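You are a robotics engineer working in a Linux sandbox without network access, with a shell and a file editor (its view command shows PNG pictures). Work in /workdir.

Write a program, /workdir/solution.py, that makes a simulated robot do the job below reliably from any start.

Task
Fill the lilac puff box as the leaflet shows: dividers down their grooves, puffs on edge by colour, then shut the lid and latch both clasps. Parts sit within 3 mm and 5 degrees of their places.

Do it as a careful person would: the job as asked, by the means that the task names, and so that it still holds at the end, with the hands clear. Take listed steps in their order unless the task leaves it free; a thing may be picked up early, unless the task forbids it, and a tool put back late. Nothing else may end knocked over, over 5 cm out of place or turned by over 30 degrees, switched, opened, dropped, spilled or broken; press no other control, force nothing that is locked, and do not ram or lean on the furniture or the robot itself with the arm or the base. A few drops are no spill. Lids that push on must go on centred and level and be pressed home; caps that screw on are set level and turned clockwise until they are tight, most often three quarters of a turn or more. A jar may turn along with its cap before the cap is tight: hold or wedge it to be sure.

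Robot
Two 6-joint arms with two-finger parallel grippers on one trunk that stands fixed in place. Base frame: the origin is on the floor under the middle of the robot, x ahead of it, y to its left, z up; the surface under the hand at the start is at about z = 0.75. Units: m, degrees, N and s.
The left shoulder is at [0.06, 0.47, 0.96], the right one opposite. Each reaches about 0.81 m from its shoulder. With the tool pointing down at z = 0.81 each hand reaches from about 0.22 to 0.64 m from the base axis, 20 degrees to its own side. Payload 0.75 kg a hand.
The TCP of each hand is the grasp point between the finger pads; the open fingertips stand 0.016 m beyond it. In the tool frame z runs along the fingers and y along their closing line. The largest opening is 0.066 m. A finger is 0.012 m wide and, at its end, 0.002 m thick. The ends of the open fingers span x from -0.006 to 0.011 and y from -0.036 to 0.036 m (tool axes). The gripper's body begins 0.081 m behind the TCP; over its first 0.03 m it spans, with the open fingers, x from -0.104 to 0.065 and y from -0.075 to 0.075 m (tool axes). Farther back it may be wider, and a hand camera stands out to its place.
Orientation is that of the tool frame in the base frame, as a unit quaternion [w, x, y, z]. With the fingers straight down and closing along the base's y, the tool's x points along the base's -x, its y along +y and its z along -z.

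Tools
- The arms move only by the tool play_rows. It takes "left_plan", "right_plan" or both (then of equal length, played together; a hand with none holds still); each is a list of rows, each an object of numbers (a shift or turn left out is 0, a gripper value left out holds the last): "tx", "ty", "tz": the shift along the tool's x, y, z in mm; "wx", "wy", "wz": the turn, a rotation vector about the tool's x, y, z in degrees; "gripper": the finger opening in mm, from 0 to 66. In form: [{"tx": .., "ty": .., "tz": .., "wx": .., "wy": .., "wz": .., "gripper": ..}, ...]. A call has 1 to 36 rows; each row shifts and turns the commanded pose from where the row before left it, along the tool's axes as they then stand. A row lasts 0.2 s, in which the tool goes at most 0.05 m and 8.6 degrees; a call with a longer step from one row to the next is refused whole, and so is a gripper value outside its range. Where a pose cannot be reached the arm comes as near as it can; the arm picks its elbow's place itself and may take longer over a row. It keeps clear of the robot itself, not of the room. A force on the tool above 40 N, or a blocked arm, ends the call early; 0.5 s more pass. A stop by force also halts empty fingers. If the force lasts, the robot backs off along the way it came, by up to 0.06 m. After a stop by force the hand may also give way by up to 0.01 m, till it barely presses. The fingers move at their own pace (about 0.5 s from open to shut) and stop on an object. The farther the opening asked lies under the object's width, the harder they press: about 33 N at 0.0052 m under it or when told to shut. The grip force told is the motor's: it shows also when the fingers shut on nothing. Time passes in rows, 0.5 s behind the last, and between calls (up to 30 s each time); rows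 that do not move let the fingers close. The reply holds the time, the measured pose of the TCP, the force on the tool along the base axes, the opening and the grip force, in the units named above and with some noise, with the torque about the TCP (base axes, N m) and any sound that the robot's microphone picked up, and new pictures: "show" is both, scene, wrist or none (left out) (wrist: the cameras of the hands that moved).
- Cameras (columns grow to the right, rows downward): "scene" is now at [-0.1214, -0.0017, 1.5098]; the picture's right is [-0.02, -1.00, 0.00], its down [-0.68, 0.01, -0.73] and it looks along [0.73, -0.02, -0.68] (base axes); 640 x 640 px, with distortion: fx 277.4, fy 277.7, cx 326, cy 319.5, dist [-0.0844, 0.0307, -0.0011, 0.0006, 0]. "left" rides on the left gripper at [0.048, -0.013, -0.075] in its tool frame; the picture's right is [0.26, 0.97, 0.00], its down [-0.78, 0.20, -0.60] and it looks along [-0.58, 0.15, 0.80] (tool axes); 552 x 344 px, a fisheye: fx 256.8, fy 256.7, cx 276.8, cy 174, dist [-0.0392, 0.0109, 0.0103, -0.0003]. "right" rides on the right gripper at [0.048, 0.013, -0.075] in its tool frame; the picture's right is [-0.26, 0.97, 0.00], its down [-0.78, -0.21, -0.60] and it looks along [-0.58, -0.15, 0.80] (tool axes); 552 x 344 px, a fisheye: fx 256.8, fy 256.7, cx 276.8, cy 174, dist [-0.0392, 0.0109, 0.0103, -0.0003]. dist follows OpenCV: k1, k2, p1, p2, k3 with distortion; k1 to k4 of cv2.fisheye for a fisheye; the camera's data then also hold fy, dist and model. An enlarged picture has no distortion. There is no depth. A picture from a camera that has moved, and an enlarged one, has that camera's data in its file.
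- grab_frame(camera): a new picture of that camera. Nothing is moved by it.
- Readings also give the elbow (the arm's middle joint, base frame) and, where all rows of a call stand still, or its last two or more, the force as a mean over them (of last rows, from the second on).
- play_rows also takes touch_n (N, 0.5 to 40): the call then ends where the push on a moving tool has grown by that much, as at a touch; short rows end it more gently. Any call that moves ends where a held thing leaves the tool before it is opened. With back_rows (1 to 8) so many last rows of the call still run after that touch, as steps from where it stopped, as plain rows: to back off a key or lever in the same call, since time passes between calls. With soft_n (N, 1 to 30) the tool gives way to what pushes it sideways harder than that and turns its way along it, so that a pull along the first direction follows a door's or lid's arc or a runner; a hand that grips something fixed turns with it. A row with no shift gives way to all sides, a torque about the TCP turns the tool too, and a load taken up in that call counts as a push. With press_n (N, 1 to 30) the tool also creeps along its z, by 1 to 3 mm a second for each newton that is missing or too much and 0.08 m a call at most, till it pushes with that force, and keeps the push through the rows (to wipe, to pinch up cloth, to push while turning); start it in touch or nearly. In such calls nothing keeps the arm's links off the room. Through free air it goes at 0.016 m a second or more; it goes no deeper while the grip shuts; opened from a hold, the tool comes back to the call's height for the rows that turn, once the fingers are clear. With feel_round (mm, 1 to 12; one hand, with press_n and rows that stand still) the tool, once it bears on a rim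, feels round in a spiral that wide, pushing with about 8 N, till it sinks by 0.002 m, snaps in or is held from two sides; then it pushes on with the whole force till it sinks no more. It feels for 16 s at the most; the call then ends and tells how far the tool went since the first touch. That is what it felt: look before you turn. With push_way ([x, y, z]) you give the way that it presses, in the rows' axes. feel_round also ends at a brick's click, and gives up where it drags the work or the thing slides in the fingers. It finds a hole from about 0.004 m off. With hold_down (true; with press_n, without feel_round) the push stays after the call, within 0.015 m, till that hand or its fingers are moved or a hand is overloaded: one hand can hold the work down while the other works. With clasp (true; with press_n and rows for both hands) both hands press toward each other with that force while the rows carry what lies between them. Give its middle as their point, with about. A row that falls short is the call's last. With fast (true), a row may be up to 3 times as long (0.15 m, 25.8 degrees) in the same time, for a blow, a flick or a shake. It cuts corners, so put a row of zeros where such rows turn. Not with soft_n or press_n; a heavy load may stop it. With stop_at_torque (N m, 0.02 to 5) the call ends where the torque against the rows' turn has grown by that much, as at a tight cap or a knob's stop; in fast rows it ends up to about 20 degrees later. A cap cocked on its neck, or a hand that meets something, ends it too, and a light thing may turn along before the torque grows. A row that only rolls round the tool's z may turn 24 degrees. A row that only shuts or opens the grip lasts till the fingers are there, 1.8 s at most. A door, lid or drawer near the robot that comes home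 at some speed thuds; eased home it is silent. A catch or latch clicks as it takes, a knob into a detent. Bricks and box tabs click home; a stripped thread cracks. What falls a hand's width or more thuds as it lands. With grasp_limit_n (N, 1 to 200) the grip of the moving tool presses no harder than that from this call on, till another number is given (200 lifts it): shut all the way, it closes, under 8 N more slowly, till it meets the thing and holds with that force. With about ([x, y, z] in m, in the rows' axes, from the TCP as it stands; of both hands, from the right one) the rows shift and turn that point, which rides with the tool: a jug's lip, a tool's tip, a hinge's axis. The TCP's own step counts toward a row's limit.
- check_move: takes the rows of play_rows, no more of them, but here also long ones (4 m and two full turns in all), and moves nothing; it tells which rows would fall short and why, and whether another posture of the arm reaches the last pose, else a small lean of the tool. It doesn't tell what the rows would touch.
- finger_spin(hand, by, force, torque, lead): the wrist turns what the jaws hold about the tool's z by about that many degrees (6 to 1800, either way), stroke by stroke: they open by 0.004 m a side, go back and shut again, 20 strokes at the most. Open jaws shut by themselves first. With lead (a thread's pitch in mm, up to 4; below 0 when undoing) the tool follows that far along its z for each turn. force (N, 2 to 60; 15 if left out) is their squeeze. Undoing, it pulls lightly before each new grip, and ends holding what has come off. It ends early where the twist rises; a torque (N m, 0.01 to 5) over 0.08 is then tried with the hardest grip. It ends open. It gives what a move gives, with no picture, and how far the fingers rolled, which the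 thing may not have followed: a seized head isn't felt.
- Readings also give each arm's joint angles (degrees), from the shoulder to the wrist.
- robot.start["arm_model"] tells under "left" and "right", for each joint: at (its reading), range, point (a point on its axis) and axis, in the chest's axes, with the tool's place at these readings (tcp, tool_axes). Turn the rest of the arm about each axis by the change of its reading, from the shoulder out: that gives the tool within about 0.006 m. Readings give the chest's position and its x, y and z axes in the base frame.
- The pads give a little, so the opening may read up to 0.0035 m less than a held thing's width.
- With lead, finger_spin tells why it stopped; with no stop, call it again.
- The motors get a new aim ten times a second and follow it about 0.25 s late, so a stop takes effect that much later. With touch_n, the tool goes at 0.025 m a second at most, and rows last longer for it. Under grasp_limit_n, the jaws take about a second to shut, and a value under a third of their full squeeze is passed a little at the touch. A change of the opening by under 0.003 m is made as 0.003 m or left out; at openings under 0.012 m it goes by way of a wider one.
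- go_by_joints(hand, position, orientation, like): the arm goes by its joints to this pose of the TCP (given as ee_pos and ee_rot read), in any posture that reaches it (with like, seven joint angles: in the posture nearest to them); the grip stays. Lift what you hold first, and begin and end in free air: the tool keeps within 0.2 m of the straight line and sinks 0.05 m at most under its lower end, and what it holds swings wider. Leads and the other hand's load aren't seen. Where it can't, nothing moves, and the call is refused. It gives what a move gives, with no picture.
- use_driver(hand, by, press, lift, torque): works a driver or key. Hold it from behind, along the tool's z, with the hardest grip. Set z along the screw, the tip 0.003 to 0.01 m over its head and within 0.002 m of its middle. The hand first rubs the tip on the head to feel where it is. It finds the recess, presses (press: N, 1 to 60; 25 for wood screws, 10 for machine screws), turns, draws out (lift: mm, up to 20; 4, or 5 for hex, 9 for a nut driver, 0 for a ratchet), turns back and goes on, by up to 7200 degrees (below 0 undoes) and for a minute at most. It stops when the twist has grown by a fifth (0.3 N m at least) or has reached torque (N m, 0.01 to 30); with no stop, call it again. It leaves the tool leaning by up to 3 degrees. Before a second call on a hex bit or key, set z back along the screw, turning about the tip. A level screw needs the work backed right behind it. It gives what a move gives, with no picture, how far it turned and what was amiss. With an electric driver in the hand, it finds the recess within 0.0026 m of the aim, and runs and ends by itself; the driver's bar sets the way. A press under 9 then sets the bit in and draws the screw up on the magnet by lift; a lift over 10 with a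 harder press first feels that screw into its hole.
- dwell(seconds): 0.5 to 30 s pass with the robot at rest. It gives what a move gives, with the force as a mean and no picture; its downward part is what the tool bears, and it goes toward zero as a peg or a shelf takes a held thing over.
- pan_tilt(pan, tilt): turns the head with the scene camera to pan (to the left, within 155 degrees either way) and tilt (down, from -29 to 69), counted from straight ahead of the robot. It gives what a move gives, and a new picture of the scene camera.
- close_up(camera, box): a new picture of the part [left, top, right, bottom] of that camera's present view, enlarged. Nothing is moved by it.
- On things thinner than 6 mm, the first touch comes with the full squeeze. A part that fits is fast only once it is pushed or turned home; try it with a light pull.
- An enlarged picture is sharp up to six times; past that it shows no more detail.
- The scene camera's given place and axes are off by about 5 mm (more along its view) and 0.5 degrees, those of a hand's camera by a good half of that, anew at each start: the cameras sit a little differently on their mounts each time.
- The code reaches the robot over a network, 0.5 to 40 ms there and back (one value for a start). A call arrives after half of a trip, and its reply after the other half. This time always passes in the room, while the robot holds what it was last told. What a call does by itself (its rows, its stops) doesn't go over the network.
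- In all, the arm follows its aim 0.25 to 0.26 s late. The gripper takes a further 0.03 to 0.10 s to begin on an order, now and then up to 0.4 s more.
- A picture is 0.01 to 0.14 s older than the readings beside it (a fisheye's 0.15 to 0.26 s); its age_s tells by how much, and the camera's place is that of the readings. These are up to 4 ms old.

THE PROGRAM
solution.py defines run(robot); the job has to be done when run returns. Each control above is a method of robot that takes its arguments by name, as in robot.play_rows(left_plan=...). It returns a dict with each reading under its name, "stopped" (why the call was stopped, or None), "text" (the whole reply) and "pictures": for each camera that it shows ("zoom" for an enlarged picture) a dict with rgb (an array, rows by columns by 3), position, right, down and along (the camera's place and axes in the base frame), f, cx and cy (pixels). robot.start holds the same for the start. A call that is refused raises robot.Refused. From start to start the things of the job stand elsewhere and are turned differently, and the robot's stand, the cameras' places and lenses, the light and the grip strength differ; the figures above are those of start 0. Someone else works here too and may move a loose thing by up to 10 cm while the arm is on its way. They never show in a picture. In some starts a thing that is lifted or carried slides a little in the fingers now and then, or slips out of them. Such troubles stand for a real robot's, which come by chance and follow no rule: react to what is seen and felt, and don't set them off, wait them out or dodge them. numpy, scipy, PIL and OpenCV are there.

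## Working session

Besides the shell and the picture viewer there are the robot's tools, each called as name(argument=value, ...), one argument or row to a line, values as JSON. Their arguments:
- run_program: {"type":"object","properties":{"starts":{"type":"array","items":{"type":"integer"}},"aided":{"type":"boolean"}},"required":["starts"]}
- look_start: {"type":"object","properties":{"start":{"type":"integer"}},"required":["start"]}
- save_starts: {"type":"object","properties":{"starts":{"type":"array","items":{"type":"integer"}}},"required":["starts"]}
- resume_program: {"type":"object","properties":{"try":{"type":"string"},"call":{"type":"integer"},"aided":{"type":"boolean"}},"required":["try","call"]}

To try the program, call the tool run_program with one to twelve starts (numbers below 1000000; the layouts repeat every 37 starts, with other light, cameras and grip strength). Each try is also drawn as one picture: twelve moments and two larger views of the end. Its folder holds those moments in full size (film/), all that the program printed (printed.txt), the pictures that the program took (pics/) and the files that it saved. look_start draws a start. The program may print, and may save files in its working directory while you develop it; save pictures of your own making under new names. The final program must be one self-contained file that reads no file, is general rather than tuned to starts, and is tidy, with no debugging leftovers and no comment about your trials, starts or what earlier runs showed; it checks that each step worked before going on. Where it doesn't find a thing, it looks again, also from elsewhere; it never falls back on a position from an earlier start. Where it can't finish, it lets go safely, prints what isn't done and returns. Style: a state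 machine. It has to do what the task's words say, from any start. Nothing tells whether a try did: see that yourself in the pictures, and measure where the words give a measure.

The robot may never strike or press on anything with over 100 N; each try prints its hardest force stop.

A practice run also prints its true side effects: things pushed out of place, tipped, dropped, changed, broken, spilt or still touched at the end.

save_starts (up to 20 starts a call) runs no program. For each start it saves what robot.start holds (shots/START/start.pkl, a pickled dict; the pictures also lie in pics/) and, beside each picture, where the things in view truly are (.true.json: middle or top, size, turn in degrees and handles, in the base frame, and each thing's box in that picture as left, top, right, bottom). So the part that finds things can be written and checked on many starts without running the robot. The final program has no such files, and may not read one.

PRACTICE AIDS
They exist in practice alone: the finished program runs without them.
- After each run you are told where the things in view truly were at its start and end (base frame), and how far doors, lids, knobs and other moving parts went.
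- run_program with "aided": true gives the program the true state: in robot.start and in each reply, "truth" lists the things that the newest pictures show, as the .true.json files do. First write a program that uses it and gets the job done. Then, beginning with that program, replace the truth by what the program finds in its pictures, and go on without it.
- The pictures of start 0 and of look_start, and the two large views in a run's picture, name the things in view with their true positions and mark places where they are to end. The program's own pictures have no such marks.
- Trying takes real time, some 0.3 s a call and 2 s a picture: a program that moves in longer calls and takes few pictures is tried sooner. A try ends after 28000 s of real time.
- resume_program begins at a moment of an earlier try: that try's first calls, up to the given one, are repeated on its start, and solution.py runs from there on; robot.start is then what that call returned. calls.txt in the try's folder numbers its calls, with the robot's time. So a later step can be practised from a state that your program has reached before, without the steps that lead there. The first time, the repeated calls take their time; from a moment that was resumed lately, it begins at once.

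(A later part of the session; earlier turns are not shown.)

```bash
cd /workdir && ls && wc -l src/*.py && cat src/arm.py
```

```text
__pycache__
build.sh
chk.py
dev.py
ed.py
final.sh
fitbox.py
fitfinger.py
fitfinger2.py
fitfinger3.py
fitpuff.py
fitwood.py
lib.py
mont.py
old
pics
r60.sh
r65.sh
reach.py
rec.sh
res.sh
runs
score071.py
shots
sim.py
solution.py
src
start0
stats.py
stats2.py
t1.py
t10.py
t11.py
t12.py
t13.py
t14.py
t15.py
t16.py
t17.py
t18.py
t19.py
t2.py
t20.py
t21.py
t22.py
t23.py
t24.py
t25.py
t26.py
t27.py
t28.py
t29.py
t3.py
t30.py
t31.py
t32.py
t33.py
t34.py
t35.py
t36.py
t37.py
t38.py
t39.py
t4.py
t40.py
t41.py
t42.py
t43.py
t44.py
t45.py
t46.py
t47.py
t48.py
t49.py
t5.py
t50.py
t51.py
t52.py
t52b.py
t53.py
t54.py
t55.py
t56.py
t57.py
t58.py
t59.py
t6.py
t60.py
t61.py
t62.py
t63.py
t64.py
t65.py
t66.py
t67.py
t68.py
t69.py
t7.py
t70.py
t71.py
t72.py
t73.py
t74.py
t75.py
t76.py
t77.py
t77.sh
t78.sh
t79.py
t8.py
t80.py
t81.py
t82.py
t83.py
t84.py
t85.sh
t86.py
t87.py
t88.py
t89.py
t9.py
t90.py
t91.py
t92.py
t93.py
v
   381 src/arm.py
    63 src/dbg.py
    49 src/dev_arm.py
   294 src/geo.py
  1074 src/job.py
    15 src/kin_test.py
   181 src/log.py
    15 src/p1.py
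     7 src/p10.py
    22 src/p11.py
     3 src/p12.py
    15 src/p13.py
    13 src/p2.py
    16 src/p3.py
    23 src/p4.py
    31 src/p5.py
    19 src/p6.py
    55 src/p7.py
    31 src/p8.py
    52 src/p9.py
     1 src/r1.py
     2 src/s15.py
     2 src/s18.py
   586 src/things.py
     1 src/tr.py
   195 src/track.py
    42 src/x1.py
    26 src/x2.py
    58 src/x3.py
    66 src/x4.py
    77 src/x5.py
    22 src/x6.py
    41 src/x7.py
    52 src/x8.py
    23 src/x9.py
    15 src/y0.py
    13 src/y1.py
  3581 total



# ---------------------------------------------------------------- one arm

STILL = {'tx': 0.0}
RIM_SQUEEZE = 8
EDGE_SQUEEZE = 14
STIFFNESS = np.array([65, 245, 255, 50, 100, 22])


class Trouble(Exception):
    """A step did not work out; the text says what was seen."""


class OutOfReach(Trouble):
    """A move was not begun, because the joints don't allow it."""


class Strayed(Trouble):
    """A part is not where it should be; place is where it was last known, or where it was laid on purpose."""

    def __init__(self, part, place, how, laid=False):
        super().__init__('the %s %s' % (part.name, how))
        self.part, self.place, self.laid, self.searched = part, place, laid, []


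def quaternion_pose(position, q):
    return pose(Rot.from_quat([q[1], q[2], q[3], q[0]]).as_matrix(), position)


def row_of(move):
    values = np.r_[1000 * move[:3, 3], np.degrees(to_vec(move)[3:])]
    return dict(zip(('tx', 'ty', 'tz', 'wx', 'wy', 'wz'), map(float, values)))


def nominal_mount(name):
    s = SIDE[name]
    along = unit([-0.5768, 0.1527 * s, 0.8025])
    right = unit([0.2562 * s, 0.9666, 0.0])
    right = unit(right - along * (right @ along))
    return pose(np.column_stack([right, np.cross(along, right), along]), [0.0483, -0.0128 * s, -0.0742])


def lead(q, sense):
    """How far the command has to lie ahead of joints that move in the given sense, for weight and friction."""
    load = 1.6 * (UPPER_ARM[0] * np.cos(q[1]) + UPPER_ARM[1] * np.sin(q[1])) + FOREARM * np.sin(q[1] + q[2]) - 0.4
    sag = np.array([0, -0.8 - 1.7 * load, -0.5, 0, -0.05, 0])
    return np.radians(sag + sense * np.array([0.25, 0.53 + load, 0.37, 0.11, 0.08, 0.24]))


def with_lead(goal, start):
    return goal + lead(goal, np.clip((goal - start) / np.radians(0.06), -1, 1))


def pushing(name, q, point, force):
    """The command that lies beyond some joint angles by as much as the soft joints give under a push of the tool."""
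    return q + lead(q, 0) + force @ slopes(lambda q: apply(forward(name, q), point), q)[1] / STIFFNESS


class Arm:
    """Keeps the commanded joints and the calibration of one arm."""

    def __init__(self, robot, name):
        self.robot, self.name = robot, name
        self.mount = nominal_mount(name)
        self.base, self.offset, self.offsets, self.clicks = np.eye(4), np.zeros(6), {}, 0
        self.cast = self.part = self.held = None
        self.by_rim, self.trust, self.lack = False, 0.0, 0.0
        self.lens = View(robot.start['pictures'][name])
        self.read(robot.start)
        self.lose_track()

    def lose_track(self):
        self.command = self.q + lead(self.q, 0)
        self.unsure = np.full(6, np.radians(1.0) ** 2)

    def keep_track(self, start, last):
        """Corrects the reckoned command by where the joints have come to rest; last began the move's final leg."""
        moved = self.q - last
        stuck = np.abs(moved) < np.radians(0.2)
        ahead = np.clip(self.command - self.q, lead(self.q, -1), lead(self.q, 1))
        ahead = np.where(stuck, ahead, lead(self.q, np.sign(moved)))
        self.unsure += np.radians(0.03) ** 2 + (0.004 * np.abs(self.q - start).max()) ** 2
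        gain = self.unsure / (self.unsure + np.radians(np.where(stuck, 0.3, 0.17)) ** 2)
        self.command = self.command + gain * (self.q + ahead - self.command)
        self.unsure *= 1 - gain * ~stuck

    def read(self, reply):
        n = self.name
        self.reply = reply
        self.clicks += 'click' in str(reply.get('heard'))
        self.width, self.squeeze, self.force = (reply[n + key] for key in ('_gripper_width', '_gripper_force', '_force'))
        q = np.radians(np.array(reply[n + '_joint angles'], float)[[0, 1, 3, 4, 5, 6]])
        q[[0, 3, 5]] *= -SIDE[n]
        turned = quaternion_pose((0, 0, 0), reply[n + '_ee_rot'])

        def misfit(q):
            T = forward(n, q)
            elbow = shoulder(n) + rot('z', np.degrees(q[0])) @ rot('y', np.degrees(q[1])) @ [UPPER_ARM[0], 0, UPPER_ARM[1]]
            return np.r_[T[:3, 3] - reply[n + '_ee_pos'], elbow - reply[n + '_elbow'], 0.05 * to_vec(inv(turned) @ T)[3:]]

        r, J = slopes(misfit, q)
        self.q = q - np.linalg.solve(J.T @ J + 0.06 ** 2 * np.eye(6), J.T @ r)

    @property
    def tool(self):
        """Where the tool truly is, as far as the pictures have shown."""
        return self.tool_at(self.q)

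    def tool_at(self, q):
        return self.base @ forward(self.name, q + self.offset)

    def reach(self, T):
        return wrist_reach(self.name, inv(self.base) @ T)

    def strain(self, *poses):
        return max(strain_of(self.name, inv(self.base) @ T) for T in poses)

    def joints_for(self, T):
        q = inverse(self.name, inv(self.base) @ T)
        if self.reach(T) > 0.603 or np.any(q < JOINT_LOW) or np.any(q > JOINT_HIGH):
            raise OutOfReach('the %s arm cannot reach %s' % (self.name, T[:3, 3].round(3)))
        return q - self.offset

    def rows_to(self, joints, step, spin=6.0):
        """Rows that lead the command through the given joint angles."""
        rows, q0 = [], self.command
        for q1 in joints:
            n = 1
            while True:
                path = [forward(self.name, q0 + (q1 - q0) * k / n) for k in range(n + 1)]
                moves = np.array([to_vec(inv(a) @ b) for a, b in zip(path, path[1:])])
                excess = max(np.linalg.norm(moves[:, :3], axis=1).max() / step,
                             np.degrees(np.linalg.norm(moves[:, 3:], axis=1).max()) / spin)
                if excess <= 1:
                    break
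                n = max(n + 1, int(n * excess))
            rows += [row_of(from_vec(move)) for move in moves]
            q0 = q1
        return rows

    def send(self, rows, **options):
        """Plays rows; a stop or an emptied grip is a trouble."""
        self.read(self.robot.play_rows(**{self.name + '_plan': rows}, **options))
        stopped = self.reply['stopped']
        if stopped:
            self.recover()
        self.check_hold()
        if stopped:
            raise Trouble('the %s arm was stopped: %s' % (self.name, stopped))

    def wait(self, seconds):
        self.read(self.robot.dwell(seconds=seconds))

    def recover(self):
        self.wait(0.5)
        self.lose_track()

    def check_hold(self):
        if self.part and self.width < (WIDE if self.by_rim else self.part.thinnest):
            part, self.part = self.part, None
            raise Strayed(part, self.tool @ self.held, 'has left the fingers')

    def play(self, path, step, spin):
        """Leads the joints along a path that begins where they are."""
        commands = [with_lead(path[1], path[0]) - path[1] + path[0]] + [with_lead(b, a) for a, b in zip(path, path[1:])]
        rows = self.rows_to(commands, step, spin) + [STILL] * 2
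        for k in range(0, len(rows), 36):
            self.send(rows[k:k + 36])
        if np.abs(self.q - path[-1]).max() > np.radians(15):
            raise Trouble('the %s arm has not followed its path' % self.name)
        self.command = commands[-1]
        self.keep_track(path[0], path[-2])

    def travel(self, *poses):
        """A quick move by the joints through free air, with its middle lifted where it would sag."""
        path = [self.q]
        for goal in map(self.joints_for, poses):
            first, middle, last = (self.tool_at(q) @ TIP for q in (path[-1], (path[-1] + goal) / 2, goal))
            sag = min(first[2, 3], last[2, 3]) - middle[2, 3]
            if sag > 0.005:
                with suppress(OutOfReach):
                    path.append(self.joints_for(shift(z=sag) @ middle @ inv(TIP)))
            path.append(goal)
        self.play(path, 0.04, 8.0)

    def glide(self, *goals, step=0.01):
        """A slow move in straight lines."""
        path, start = [self.q], self.tool
        for goal in goals:
            way = to_vec(inv(start) @ goal)
            count = int(np.ceil(max(np.linalg.norm(way[:3]) / 0.025, np.linalg.norm(way[3:]) / 0.1, 1e-3)))
            path += [self.joints_for(start @ from_vec(way * k / count)) for k in range(1, count + 1)]
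            start = goal
        self.play(path, step, 4.0)

    def withdraw(self, goal):
        """Goes straight toward a goal, as far as the arm can."""
        try:
            self.glide(goal, step=0.02)
        except OutOfReach:
            self.send([row_of(pose(p=(inv(self.tool) @ goal)[:3, 3] / 10))] * 10 + [STILL] * 2)
            self.lose_track()

    def rise(self, height):
        """Takes the fingertips straight up to a height over the table, drawing in where the reach ends."""
        goal = shift(z=TABLE + height - (self.tool @ TIP)[2, 3]) @ self.tool
        if goal[2, 3] > self.tool[2, 3] + 0.005:
            while self.reach(goal) > 0.597:
                goal = pose(p=0.002 * unit(shoulder(self.name) - goal[:3, 3])) @ goal
            self.withdraw(goal)

    def off_by(self, goal):
        """How far the fingertips, or the part that they hold, are from a goal; height counts less."""
        point = self.held if self.part else TIP
        way = ((self.tool @ point)[:3, 3] - (goal @ point)[:3, 3]) * [1, 1, 0.4]
        return float(np.hypot(np.linalg.norm(way), 0.03 * np.linalg.norm(to_vec(inv(self.tool) @ goal)[3:])))

    def settle(self, goal, within, tries=4):
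        """Closes in on a goal, unless something holds the hand back."""
        for _ in range(tries):
            before = self.off_by(goal)
            if before > within:
                self.glide(goal)
            if self.off_by(goal) > max(0.003, 0.8 * before):
                break

    def short_of(self, goal):
        """How far the fingertips have stayed behind a goal, along their own way."""
        return float((inv(self.tool @ TIP) @ goal @ TIP)[2, 3])

    def ease(self, *rows, **options):
        """Takes the strain off the joints, so that they stay at rest through the rows that follow."""
        eased = self.q + lead(self.q, 0)
        self.send(self.rows_to([eased], 0.04, 8.0) + list(rows), **options)
        self.command = eased

    def bear(self, T, point, force, *rows, **options):
        """Keeps the tool at a pose while a point of it pushes down with a force; makes up what the last push lacked."""
        command = pushing(self.name, self.joints_for(T), point, force - (0, 0, self.lack))
        self.send(self.rows_to([command], 0.003, 2.0) + [*rows, STILL], **options)
        self.command, self.lack = command, np.clip(self.lack - 0.5 * (force[2] + self.force[2]), -6, 6)

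    def grip(self, opening, **options):
        self.ease({'gripper': 1000.0 * opening}, **options)

    def take(self, part, place, thickest=None):
        """Shuts the fingers on the faces of a part that stands at a place; tells whether they hold it, and it alone."""
        thickest = thickest or part.thickest
        self.grip(0.0, grasp_limit_n=200)
        if self.width > thickest:
            self.wait(0.5)
        if part.thinnest <= self.width <= thickest:
            held = inv(self.tool) @ place
            self.part, self.by_rim = part, False
            self.held = pose(rot('y', np.degrees(np.arctan2(held[0, 2], held[2, 2]))), held[:3, 3] * [1, 0, 1])
            if isinstance(part, Puff):
                part.narrow, part.squash, part.covering = 1.0, self.width / (2 * PUFF_SHAPE[2]), None
        return self.part is not None

    def take_by_rim(self, part, place):
        """Shuts the fingers lightly across a puff; its held frame then has x along their closing line."""
        self.grip(0.0, grasp_limit_n=RIM_SQUEEZE)
        self.wait(1.5)
        if WIDE < self.width < 0.057:
            held = inv(self.tool) @ place
            axis = unit(held[:3, 1] * [1, 0, 1])
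            self.part, self.by_rim = part, True
            self.held = pose(np.column_stack([(0, 1, 0), axis, np.cross((0, 1, 0), axis)]), held[:3, 3] * [1, 0, 1])
            part.narrow = min((self.width + 0.002) / (2 * PUFF_RADIUS), 1.0)
        return self.part is not None

    def take_by_edges(self, part, place):
        """Shuts the fingers across a lying plate while their tips bear on what it lies on."""
        self.glide(self.tool @ shift(z=0.008), step=0.003)
        self.send([{'gripper': 0.0}, STILL], grasp_limit_n=EDGE_SQUEEZE)
        self.wait(1.5)
        if 0.05 < self.width < 0.057:
            self.part, self.by_rim, self.held = part, True, inv(self.tool) @ place
            self.held[1, 3] = 0
        return self.part is not None

    def release(self, opening):
        self.part = None
        self.grip(opening)

    def picture(self, half=0.95, down=-0.55, right=0.0):
        """An undistorted picture round a direction of the hand's camera."""
        ends = self.lens.pixels([[right - half, down, 1], [right + half, down, 1]])
        row = np.clip(ends[:, 1].mean(), 8, self.lens.h - 8)
        box = [max(ends[0, 0], 0), row - 6, min(ends[1, 0], self.lens.w), row + 6]
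        reply = self.robot.close_up(camera=self.name, box=[int(round(v)) for v in box])
        return View(reply['pictures']['zoom'], self.cast)

    def picture_of(self, T, half):
        x, y, z = (inv(self.tool @ self.mount) @ T)[:3, 3]
        way = np.clip(np.array([y, x]) / max(z, 0.03), -1.2, 1.2)
        aim = np.clip(way, -0.7, 0.7)
        view = self.picture(half + np.abs(way - aim).max(), *aim)
        view.T = self.tool @ self.mount
        return view

    def calibrate(self, view):
        """Finds the camera's place on the hand from the fingertips' outline."""
        def edges(view, T, reach):
            return find_steps(view, -view.grey, T, finger_lines(inv(T)[:3, 3], self.width), reach, 0.08)

        nominal = nominal_mount(self.name)
        fit = Fit(view, edges, lambda x: inv(nominal @ from_vec(x)), np.repeat([0.003, 0.005], 3), 24)
        if fit.share > 0.7:
            self.mount = inv(fit.T)
        return fit.share > 0.7

    def head_for(self, thing):
        """Takes up the joint errors that were last seen at a thing."""
        self.offset = self.offsets.get(thing.name, self.offset)

    def locate(self, thing, view, wide=False):
        """Fits a thing on the table and this arm's joint errors to a picture; tells whether it fitted.
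        The errors turn the hand by some degrees, but hardly shift it: at first sight the base takes up that shift."""
        def base(x):
            return self.base if self.offsets else pose(p=(self.tool - self.tool_at(self.q + x[:6]))[:3, 3] * [1, 1, 0])

        def place(x):
            return inv(base(x) @ forward(self.name, self.q + self.offset + x[:6]) @ self.mount) @ thing.pose @ planar(x[6:])

        def backing(fit):
            """The box's long edges would fit anywhere along it, so those across it have to fit as well."""
            return fit.lesser_share(6, 7) if isinstance(thing, Box) else fit.share

        wide = wide or thing.viewer != self.name
        doubt = (0.15, 0.5) if thing.name in self.offsets else (0.3, 1.2) if self.offsets else (0.3, 3.0)
        sigma = np.r_[np.radians(np.repeat(doubt, 3)), (0.012, 0.012, 0.04) if wide else (0.003, 0.003, 0.01)]
        reach = np.ceil((0.13 if wide else 0.08) * view.f[0])
        fit = Fit(view, thing.edges, place, sigma, reach)
        for spread in (1, 1, 2, 2, 3, 3, 4, 4) * wide:
            if spread > 1 and backing(fit) > 0.55:
                break
            start = search(view, thing, place, sigma * np.repeat((1, spread), (6, 3)), 4000)[0]
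            other = Fit(view, thing.edges, place, sigma, reach, start)
            fit = max(fit, other, key=lambda f: (f.share + backing(f)) * min(f.count, 40))
        if np.any(np.array([fit.share, backing(fit), fit.count]) < ((0.45, 0.35, 40) if wide else (0.38, 0.2, 20))):
            return False
        if self.cast is None:
            self.cast = view.white
        self.base = base(fit.x)
        self.offset = self.offsets[thing.name] = self.offset + fit.x[:6]
        thing.pose, thing.viewer = thing.pose @ planar(fit.x[6:]), self.name
        if isinstance(thing, Box):
            view.box = fit.T
        return True

    def inspect(self, view):
        """Fits the pose of the held part to a picture; while it fits poorly, also as if it had slid or turned far.
        Trust is then 1, or else the share of it that showed as expected."""
        part, held, play, most, self.trust = self.part, self.held, self.part.play, 0.0, 0.0
        pads = pose(p=inv(held)[:3, 3] * [1, 0, 1]) @ shift(z=-0.009)
        for angle, scale, share in [(0, 1, 0.6), (0, 3.5, 0.66)] + [(angle, 1, 0.75) for angle in part.twists]:
            start = held @ pads @ turn('y', angle)
            fit = Fit(view, part.edges, lambda x: inv(self.mount) @ start @ form(part, x) @ inv(pads),
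                      play * scale, np.ceil(0.04 * scale * view.f[0]))
            self.trust = self.trust or fit.share * min(fit.count / 16, 1)
            if fit.share >= max(share, most + 0.12) and fit.count >= 15:
                self.held, most = start @ from_vec(fit.x) @ inv(pads), fit.share
                part.play, self.trust = part.later_play, 1.0
            if most >= part.good_share:
                break

    def spot(self, part, guesses, view, sigma, wide=None):
        """The pose of a part that fits a picture best, sought near some guesses, or as wide round them; or None."""
        seen = inv(self.tool @ self.mount)
        if wide is not None:
            guesses = guesses[:1] + roam(view, seen, part, guesses, wide)
        best, most = None, 0.45
        for guess in guesses:
            fit = Fit(view, part.edges, lambda x: seen @ guess @ form(part, x), sigma,
                      np.ceil(2.5 * sigma[:3].max() / max((seen @ guess)[2, 3], 0.05) * view.f[0] + 3))
            if fit.share > most and fit.count >= 15:
                best, most = guess @ from_vec(fit.x), fit.share
        return best
```

```bash
cd /workdir && cat src/job.py | head -520
```

```text
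# ---------------------------------------------------------------- the job

CRUISE = 0.125
TILTS = range(0, 45, 4)
TRAY_RIBBON = -95.0
MEETING_TILTS = (78, -25)
LOOSE = np.r_[0.003, 0.003, 0.002, np.radians([2, 0.01, 3]), 0.05]
SEATED = np.r_[0.004, 0.002, 0.0004, np.radians([2, 0.01, 2]), 0.05]
OFFERED = np.r_[0.013, 0.013, 0.009, np.radians([1.5, 0.01, 4])]
OFFERED_ANYHOW = np.r_[0.007, 0.007, 0.007, np.radians([4, 0.01, 4])]
FALLEN = np.r_[0.003, 0.003, 0.003, np.radians([5, 0.01, 5]), 0.03]
ANYHOW = np.r_[0.015, 0.015, 0.005, np.radians([15, 0.01, 15])]
NEARLY = np.r_[0.008, 0.008, 0.004, np.radians([5, 0.01, 5])]
SEEN_NEARER = 0.001
SIGHT_SLOPE = 0.75
PUFF_TOLERANCE = 0.0015
LONE_PUFF = 0.0115
STRADDLE = 0.062
LID_PUSH = 31.0
URGE = 6.0
LATCHED = 0.064


class Stuck(Exception):
    """A step has failed too often to go on."""


def raised(T, height):
    """A frame moved straight up or down to a height over the table."""
    return shift(z=TABLE + height - T[2, 3]) @ T


def pinch(P, tilt):
    """The tool pose that holds a puff at P by the top of its faces."""
    return hand_at(P @ shift(z=PUFF_GRIP), tilt)


def effort(arm, tilt, *frames, liked=5):
    """How awkward it is for an arm to work at and above frames with its wrist tilted toward the robot."""
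    poses = [hand_at(raised(T, height), tilt) for T in frames for height in (0.04, CRUISE)]
    return ((tilt - liked) / 8) ** 2 + 1000 * arm.strain(*poses)


def easiest(arms, *frames):
    """The arm and the tilt that serve some frames best."""
    return min(product(arms, TILTS), key=lambda way: effort(*way, *frames))


def straddle(B, k, arm, lean, x, z, roll=18):
    """The tool pose with one fingertip at x and z before a clasp of a box at B, and the other over its lid."""
    side = SIDE[arm.name]
    near_tip = B @ shift(x, CLASPS[k] + 0.003 * side, z) @ turn('y', -roll)
    return hand_at(near_tip @ shift(STRADDLE / 2) @ turn('z', -90 * side), lean)


def latching(arms, B, k):
    """The least effort of latching a clasp of a box at B, with its arm and lean."""
    def strain(arm, lean):
        high, low = straddle(B, k, arm, lean, -0.069, 0.116), straddle(B, k, arm, lean, -0.06, 0.05, 24)
        pushed = forward(arm.name, pushing(arm.name, inverse(arm.name, low), TIP[:3, 3], (0, 0, -LID_PUSH)))
        return arm.strain(high, low, shift(-0.01) @ pushed)

    ways = [(lean / 10 + 1000 * strain(arm, lean), arm, lean)
            for arm in (arms if k == 0 else arms[::-1]) for lean in (10, 20, 30, 40)]
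    return min(ways, key=lambda way: way[0])


def sighted(eye, T, height):
    """A frame slid along the line of sight to a height over the table."""
    return pose(T[:3, :3], eye + (T[:3, 3] - eye) * (TABLE + height - eye[2]) / (T[2, 3] - eye[2]))


def off_flat(ribbon):
    """The turn about its axis by which a puff misses standing on a flat of its rim."""
    return ribbon % FACET - FACET / 2


class Job:
    """The states are methods, each of which returns the next one."""

    def __init__(self, robot):
        self.robot = robot
        self.arms = self.left, self.right = Arm(robot, 'left'), Arm(robot, 'right')
        self.box, self.rack, self.tray = Box(), Rack(), Tray()
        self.arm, self.goal = self.left, None
        self.strays, self.doubts, self.cramped = [], set(), set()
        self.first_scene, self.surveyed = None, False
        self.attempts = Counter()

    def run(self):
        """Whatever goes wrong in a state, the hands regroup and the next step is chosen afresh."""
        state = self.begin
        while state != self.finish:
            try:
                state = state()
            except Stuck as stuck:
                print('Giving up:', stuck)
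                state = self.finish
            except Exception as trouble:
                state = self.note(trouble)
        self.finish()

    def note(self, trouble):
        print('Trouble:', trouble)
        self.attempts['trouble'] += 1
        if isinstance(trouble, Strayed):
            self.strays.insert(0, trouble)
            self.doubt_puffs(trouble.place, 0.09)
        else:
            self.surveyed = False
        return self.regroup if self.attempts['trouble'] <= 25 else self.finish

    def spend(self, step, limit):
        """Counts an attempt at a step."""
        self.attempts[step] += 1
        if self.attempts[step] > limit:
            raise Stuck('%s has failed %d times' % (step, limit))
        return self.attempts[step]

    # ------------------------------------------------------------ getting about and looking

    def other(self, arm):
        return self.left if arm is self.right else self.right

    def park(self, arm, far=False):
        rest = shift(0.25, 0.55 * SIDE[arm.name], 1.02) if far else shift(0.3, 0.4 * SIDE[arm.name], 1.0)
        if arm.tool[1, 3] * SIDE[arm.name] < abs(rest[1, 3]) - 0.03 or arm.tool[2, 3] < 0.95:
            arm.rise(CRUISE)
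            arm.travel(rest @ DOWN)

    def use(self, arm):
        """Makes an arm the working one and takes the other out of its way."""
        self.arm = arm
        self.park(self.other(arm))
        return arm

    def look(self, thing, half=0.95, needed=True):
        """Updates where a thing and the held part are; returns the picture."""
        view = self.arm.picture(half)
        if not self.arm.locate(thing, view) and needed:
            raise Trouble('the %s is not where it was' % thing.name)
        if self.arm.part:
            self.arm.inspect(view)
        return view

    def approach(self, thing, goal):
        """Brings the hand over a thing, to the tool pose goal(), and looks."""
        arm = self.arm
        arm.rise(CRUISE)
        arm.head_for(thing)
        if thing.name in arm.offsets:
            arm.travel(goal())
            with suppress(Trouble):
                return self.look(thing)
        self.overlook(thing)
        arm.travel(goal())
        return self.look(thing)

    def head_picture(self, turn_no):
        """A picture of the table with both arms out of the way, from one of three angles."""
        for arm in self.arms:
            self.park(arm, far=True)
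        pan, tilt = [(0, 52), (8, 47), (-8, 56)][turn_no % 3]
        scene = View(self.robot.pan_tilt(pan=pan, tilt=tilt)['pictures']['scene'])
        uv = np.clip(scene.project(corners_of((0.2, 0.75), (-0.55, 0.62), (0.78,))), 0, scene.w - 1)
        return View(self.robot.close_up(camera='scene', box=[int(k) for k in (*uv.min(0), *uv.max(0))])['pictures']['zoom'])

    def overlook(self, thing):
        """Finds a thing afresh from high above it."""
        arm, above = self.arm, thing.pose @ shift(z=0.22)
        inward = unit((shoulder(arm.name) - above[:3, 3]) * [1, 1, 0])
        poses = [hand_at(pose(p=d * inward) @ above, tilt) for d in np.arange(0, 0.2, 0.01) for tilt in (10, 0)]
        arm.rise(CRUISE)
        arm.travel(min(poses, key=lambda T: arm.strain(T)))
        view = arm.picture(1.0, -0.3)
        if not arm.locate(thing, view, wide=True):
            raise Trouble('the %s does not show from above' % thing.name)
        if thing is self.tray and not thing.colours:
            thing.sort_colours(view, arm.tool @ arm.mount)

    # ------------------------------------------------------------ states: beginning, choosing and ending

    def begin(self):
        for arm in self.arms:
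            if not arm.calibrate(arm.lens):
                arm.calibrate(View(self.robot.grab_frame(camera=arm.name)['pictures'][arm.name]))
        return self.survey

    def regroup(self):
        """After a trouble: sees what the hands still hold, and frees an empty one from what it may touch."""
        for arm in self.arms:
            arm.recover()
            arm.check_hold()
        for arm in self.arms:
            tips = arm.tool @ TIP
            if tips[2, 3] < TABLE + 0.08:
                self.doubt_puffs(tips, 0.03)
            if not arm.part and arm.squeeze > 2:
                arm.grip(0.066 if arm.width > WIDE else arm.width + 0.01)
            if not arm.part and np.linalg.norm((tips - self.other(arm).tool @ TIP)[:3, 3]) < 0.1:
                arm.withdraw(arm.tool @ shift(z=-0.07))
        return self.choose

    def survey(self):
        """Finds the things on the table with the head camera; after a trouble, from another angle each time."""
        scene, things = self.head_picture(self.attempts['trouble']), [self.tray, self.box, self.rack]
        self.first_scene = self.first_scene or scene
        for n, thing in enumerate(things):
            found = find_on_table(scene, thing, things[:n])
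            if found is not None and (thing.pose is None or apart(found, thing.pose) > 0.02):
                thing.pose = thing.home = found
                for arm in self.arms:
                    arm.offsets.pop(thing.name, None)
            if thing.pose is None:
                raise Trouble('the %s does not show in the head camera' % thing.name)
        self.surveyed = True
        return self.choose

    def choose(self):
        """Picks the next step of the leaflet."""
        box = self.box
        if not self.surveyed:
            return self.survey
        for arm in self.arms:
            if arm.part:
                self.arm = arm
                return self.carry_divider if isinstance(arm.part, Divider) else self.carry_puff
        self.strays.sort(key=lambda stray: stray.laid)
        if self.strays and not self.strays[0].laid:
            return self.find_divider if isinstance(self.strays[0].part, Divider) else self.find_puff
        if self.doubts:
            return self.check_puffs
        if len(box.dividers) < len(GROOVES):
            return self.fetch_divider
        if not box.puffs and not self.attempts['room']:
            return self.make_room
        if self.misplaced():
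            return self.lift_misplaced
        if self.strays:
            return self.find_puff
        if len(box.puffs) < len(PLACES):
            return self.fetch_puff
        if box.lid:
            return self.shut_lid
        return self.latch if len(box.latched) < len(CLASPS) else self.finish

    def finish(self):
        """Puts back what a hand still holds, takes the hands clear and tells what is left."""
        for arm in self.arms:
            with suppress(Trouble, self.robot.Refused):
                arm.recover()
                if arm.part:
                    self.put_back(self.use(arm))
            with suppress(Trouble, self.robot.Refused):
                arm.recover()
                self.park(arm)
        box = self.box
        seated = [k for k, T in box.puffs.items() if k not in self.doubts and np.linalg.norm(T[:2, 3]) < 0.003]
        left = {'dividers to set in': len(GROOVES) - len(box.dividers), 'puffs to set in place': len(PLACES) - len(seated),
                'lid to shut': int(box.lid > 0), 'clasps to latch': len(CLASPS) - len(box.latched)}
        undone = ', '.join('%d %s' % (count, what) for what, count in left.items() if count)
        print('Not done: ' + undone if undone else 'Done: the box is filled, shut and latched.')

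    def put_back(self, arm):
        """Sets the held part down over a free slot of the arm's own stand; returns where."""
        stand = self.rack if arm is self.left else self.tray

        def above(way, height):
            over = stand.pose @ shift(*stand.slots[way[0]]) @ shift(z=height) @ turn('y', way[1])
            return over @ inv(arm.held) if arm.held[2, 2] < -0.5 else hand_at(over @ shift(z=0.025))

        def cost(way):
            free = min([0.07] + [apart(above(way, 0) @ arm.held, stray.place) for stray in self.strays])
            return arm.strain(above(way, 0.015), above(way, 0.08)) - free + 1e-5 * abs(way[1]) + (way[0] in stand.full)

        way = min(product(range(len(stand.slots)), (0, -FACET, FACET) if isinstance(arm.part, Puff) else (0,)), key=cost)
        self.approach(stand, lambda: above(way, 0.08))
        arm.glide(above(way, 0.015))
        arm.settle(above(way, 0.015), 0.0015, 2)
        arm.release(min(arm.width + 0.016, 0.066))
        return arm.tool @ arm.held

    # ------------------------------------------------------------ states: dividers

    def groove(self, k):
        return self.box.pose @ shift(0, GROOVES[k], SEAT_HEIGHT)

    def divider_grip(self, arm, source, k):
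        """The least effort of moving a divider into a groove, with its tilt and how far off the middle it grips."""
        return min((effort(arm, tilt, *(T @ shift(-back) for T in (source, self.groove(k))), liked=12) + 250 * back,
                    tilt, back) for tilt in TILTS for back in (0, 0.015))

    def fetch_divider(self):
        """Fills the grooves from the right; one that the left arm can't reach well is served by way of a nearer one."""
        box, rack = self.box, self.rack
        k = max(set(range(len(GROOVES))) - box.dividers)
        if box.name not in self.left.offsets:
            self.use(self.left)
            self.overlook(box)
        if not rack.full:
            raise Strayed(Divider(), rack.pose @ shift(*rack.slots[0]), 'is missing from the rack')
        slot = max(rack.full)

        def cost(j):
            onward = 1 + self.divider_grip(self.right, self.groove(j), k)[0] if j < k else 0
            fetching = 1 + self.divider_grip(self.left, rack.pose @ shift(*rack.slots[slot]), j)[0]
            return onward + fetching * (j not in box.dividers)

        j = min(range(k, -1, -1), key=cost)
        if j in box.dividers:
            self.use(self.right)
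            self.pull_divider(box, j, k)
        else:
            self.use(self.left)
            self.pull_divider(rack, slot, j)
        return self.seat_divider

    def pull_divider(self, thing, j, k):
        """Grips the divider in a slot of the rack or a groove of the box; one that is missed twice has strayed."""
        arm, self.goal = self.arm, k
        if thing is self.rack:
            slot, filled = shift(*thing.slots[j]), thing.full
        else:
            slot, filled = shift(0, GROOVES[j], SEAT_HEIGHT), thing.dividers
        tilt, back = self.divider_grip(arm, thing.pose @ slot, k)[1:]

        def above(height):
            return hand_at(thing.pose @ slot @ shift(-back, 0, DIVIDER_GRIP + height), tilt)

        arm.grip(0.016)
        self.approach(thing, lambda: above(0.08))
        arm.glide(above(0.032), step=0.02)
        self.look(thing)
        arm.settle(above(0.032), 0.002)
        arm.glide(above(0.0))
        arm.settle(above(0.0), 0.0012)
        if not arm.take(Divider(), thing.pose @ slot):
            arm.grip(0.016)
            if self.spend('taking divider %d from the %s' % (j, thing.name), 6) % 2:
                raise Trouble('the fingers shut on no divider in the %s' % thing.name)
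            filled.discard(j)
            raise Strayed(Divider(), thing.pose @ slot, 'was missed by the fingers again')
        filled.discard(j)

    def carry_divider(self):
        """One that is held askew, or by an arm that reaches no free groove well, goes to the other hand."""
        arm, tips = self.arm, inv(self.arm.held) @ TIP @ DOWN
        strains = {k: arm.strain(*(self.groove(k) @ shift(z=z) @ inv(arm.held) for z in (0, 0.08)))
                   for k in range(len(GROOVES)) if k not in self.box.dividers}
        self.goal = min(strains, key=lambda k: (strains[k], -k))
        tilt = -np.degrees(np.arctan2(tips[0, 2], tips[2, 2]))
        upright = not arm.by_rim and -12 < tilt < 50 and abs(tips[0, 3]) < 0.026 and 0 < tips[2, 3] < 0.02
        log('    carry', arm.name, fmt(tips), strains)
        return self.seat_divider if upright and strains[self.goal] < 0.012 else self.pass_divider

    def seat_divider(self):
        """The near corner dips in first and draws the box along, so that the far one clears the far rim.
        After two misses it draws less, and after three the other hand takes the divider in a fresh grip."""
        arm, box, k = self.use(self.arm), self.box, self.goal
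        turn_no = self.spend('setting in a divider', 11) % 4
        if turn_no == 0:
            return self.pass_divider
        drawn = -0.0474 if turn_no == 3 else -0.0494

        def corner_at(x, z, dip=0):
            corner = box.pose @ shift(x, GROOVES[k], z) @ turn('y', -dip)
            return corner @ shift(Divider.half[0], 0, Divider.half[2]) @ inv(arm.held)

        self.approach(box, lambda: corner_at(-0.042, 0.082, 7))
        arm.glide(corner_at(-0.0425, 0.063, 7))
        self.look(box, 0.7)
        arm.settle(corner_at(-0.0425, 0.063, 7), 0.0009)
        arm.glide(corner_at(-0.0448, 0.056, 7), corner_at(drawn + 0.0002, 0.0505, 7), step=0.003)
        arm.settle(corner_at(drawn, 0.0505, 7), 0.0018, 2)
        log('    drawn', fmt(inv(corner_at(drawn, 0.0505, 7) @ arm.held) @ arm.tool @ arm.held))
        arm.glide(corner_at(drawn, 0.045, 2.5), step=0.003)
        self.look(box, 0.7, needed=False)
        ends = apply(inv(self.groove(k)) @ arm.tool @ arm.held, corners_of((-0.045, 0.045), (0,), (-Divider.half[2],)))
        log('    ends', ends.ravel() * 1000)
        if arm.trust > 0.38 and np.all(np.abs(ends[:, :2]) < (0.0477, 0.0033)) and ends[:, 2].max() < 0.054 - SEAT_HEIGHT:
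            for goal in (corner_at(-0.0463, 0.031), corner_at(-0.0452, 0.008)):
                arm.glide(goal, step=0.008)
                log('    depth', fmt(inv(goal @ arm.held) @ arm.tool @ arm.held))
                if arm.short_of(goal) > 0.009:
                    break
            else:
                return self.leave_divider
        arm.rise(CRUISE)
        return self.seat_divider

    def leave_divider(self):
        """Lets go, and looks whether the divider stands down in its groove."""
        arm, box, k = self.arm, self.box, self.goal
        box.dividers.add(k)
        arm.release(0.012)
        arm.rise(0.085)
        arm.glide(pose(p=0.06 * SIDE[arm.name] * box.pose[:3, 1]) @ arm.tool, step=0.02)
        offset = box.divider_offset(self.look(box), arm.tool @ arm.mount, k)
        log('    seated', k, offset)
        if offset is None or offset > 0.0034:
            box.dividers.discard(k)
            raise Strayed(Divider(), self.groove(k), 'does not show in its groove')
        del self.attempts['setting in a divider']
        return self.choose

    def make_room(self):
        """Slides and squares the box by its middle divider, if its clasps lie too near the robot for a hand to get at.
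        They have to stay in reach when shutting the lid nudges the box either way."""
        box, k = self.box, len(GROOVES) // 2
        self.attempts['room'] += 1

        def cost(B):
            latches = [latching(self.arms, B @ flat_pose(0, 0.013 * s, 0, 4.5 * s), j)[0] for s in (-1, 1) for j in (0, 1)]
            return max(latches) + 6 * (B is not box.pose) + 50 * np.linalg.norm((B - box.pose)[:3, 3])

        squared = box.home @ turn('z', -np.clip(yaw_of(box.home), -15, 15))
        goal = min([box.pose] + [shift(d) @ squared for d in (0.015, 0.03, 0.044)], key=cost)
        if goal is box.pose:
            return self.choose
        log('ROOM', fmt(inv(box.pose) @ goal), cost(box.pose), cost(goal))
        arm = self.use(easiest(self.arms, self.groove(k), goal)[0])
        self.pull_divider(box, k, k)
        arm.glide(shift(z=0.002) @ goal @ inv(box.pose) @ arm.tool, step=0.004)
        moved = arm.tool @ arm.held @ shift(0, -GROOVES[k])
        box.pose = flat_pose(*moved[:2, 3], TABLE, yaw_of(moved))
        return self.leave_divider

    # ------------------------------------------------------------ states: puffs

    def place(self, k):
        """Where a puff shows to the hands' cameras when it stands in its place."""
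        return self.box.pose @ shift(-SEEN_NEARER, 0.995 * PLACES[k][1], SEAT_HEIGHT)

    def placer(self, k):
        """The arm that sets a puff in; the right one spares the hand-over."""
        costs = {arm: min(effort(arm, tilt, self.place(k)) for tilt in TILTS) for arm in self.arms}
        return self.right if costs[self.right] < costs[self.left] + 3.6 else self.left

    def free_places(self, colour=None):
        """The free places, of one colour if asked, in the order in which they are filled."""
        free = [k for k in range(len(PLACES)) if k not in self.box.puffs and colour in (None, PLACES[k][0])]
        return sorted(free, key=lambda k: (k // 2, k % 2 != (self.placer(k | 1) is self.left)))

    def known_puffs(self):
        """The colours and poses of the puffs that stand in the tray or in the box, or wait their turn beside them."""
        tray = self.tray
        known = [(tray.colours and tray.colours[j], tray.pose @ shift(*tray.slots[j])) for j in tray.full]
        known += [(stray.part.colour, stray.place) for stray in self.strays[1:] if stray.laid]
        return known + [(PLACES[k][0], self.place(k) @ T) for k, T in self.box.puffs.items()]

    def doubt_puffs(self, place, reach):
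        self.doubts |= {k for k in self.box.puffs if apart(self.place(k), place) < reach}

    def fetch_puff(self):
        """Takes a puff so turned in the fingers that it will come down on a flat of its rim."""
        arm, tray = self.use(self.right), self.tray
        arm.grip(0.028)
        if not tray.colours:
            self.overlook(tray)
        k = self.free_places()[0]
        puff, placer = Puff(PLACES[k][0]), self.placer(k)
        slot = min((j for j in tray.full if tray.colours[j] == puff.colour), default=None)
        if slot is None:
            raise Strayed(puff, tray.pose @ shift(z=SEAT_HEIGHT), 'is missing from the tray')
        direct = placer is arm
        lag = -off_flat(TRAY_RIBBON - (0 if direct else MEETING_TILTS[0] - MEETING_TILTS[1] - 3.5))

        def place():
            return tray.pose @ shift(*tray.slots[slot])

        ways = [(later + lag + n * FACET, later) for later in range(0, 45, 2) for n in (-2, -1, 0, 1)]
        tilt, later = min((way for way in ways if -10 < way[0] < 45),
                          key=lambda way: effort(arm, way[0], place()) + 2 * effort(placer, way[1], self.place(k)))
        turned = turn('y', later * direct - tilt)

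        def above(P, height):
            return shift(z=height) @ pinch(P @ turned, later * direct)

        self.approach(tray, lambda: above(place(), 0.07))
        arm.glide(above(place(), 0.025), step=0.02)
        view = self.look(tray)
        seen = arm.spot(puff, [place()], view, SEATED)
        if seen is None:
            tray.full.discard(slot)
            raise Strayed(puff, place(), 'does not show in its slot')
        P = pose(place()[:3, :3], seen[:3, 3])
        arm.glide(above(P, 0.0))
        arm.settle(above(P, 0.0), 0.0015)
        if not arm.take(puff, P @ turned):
            arm.grip(0.028)
            tray.full.discard(slot)
            raise Strayed(puff, place(), 'was missed by the fingers')
        tray.full.discard(slot)
        self.goal, puff.placer, puff.tilt = k, placer.name, later
        puff.drift = (0.0001 if direct else 0.0006, -0.0004 * SIDE[placer.name])
        return self.carry_puff

    def carry_puff(self):
        """A puff goes in only where nothing can be in its way."""
        arm, partner = self.arm, self.box.puffs.get(self.goal ^ 1, np.eye(4))
        if arm.by_rim:
            return self.pass_puff
        if not all(stray.laid for stray in self.strays):
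            return self.lay_aside
        if self.doubts:
            return self.check_puffs
        if partner[1, 3] * (-1) ** self.goal > 0.0025 or partner[1, 1] < np.cos(np.radians(7)):
            return self.lay_aside
        return self.seat_puff if arm.part.placer == arm.name else self.pass_puff

    def seat_puff(self):
        arm, puff = self.use(self.arm), self.arm.part

        def above(height):
            return self.place(self.goal) @ shift(z=height) @ inv(arm.held)

        view = self.approach(self.box, lambda: above(0.075))
```

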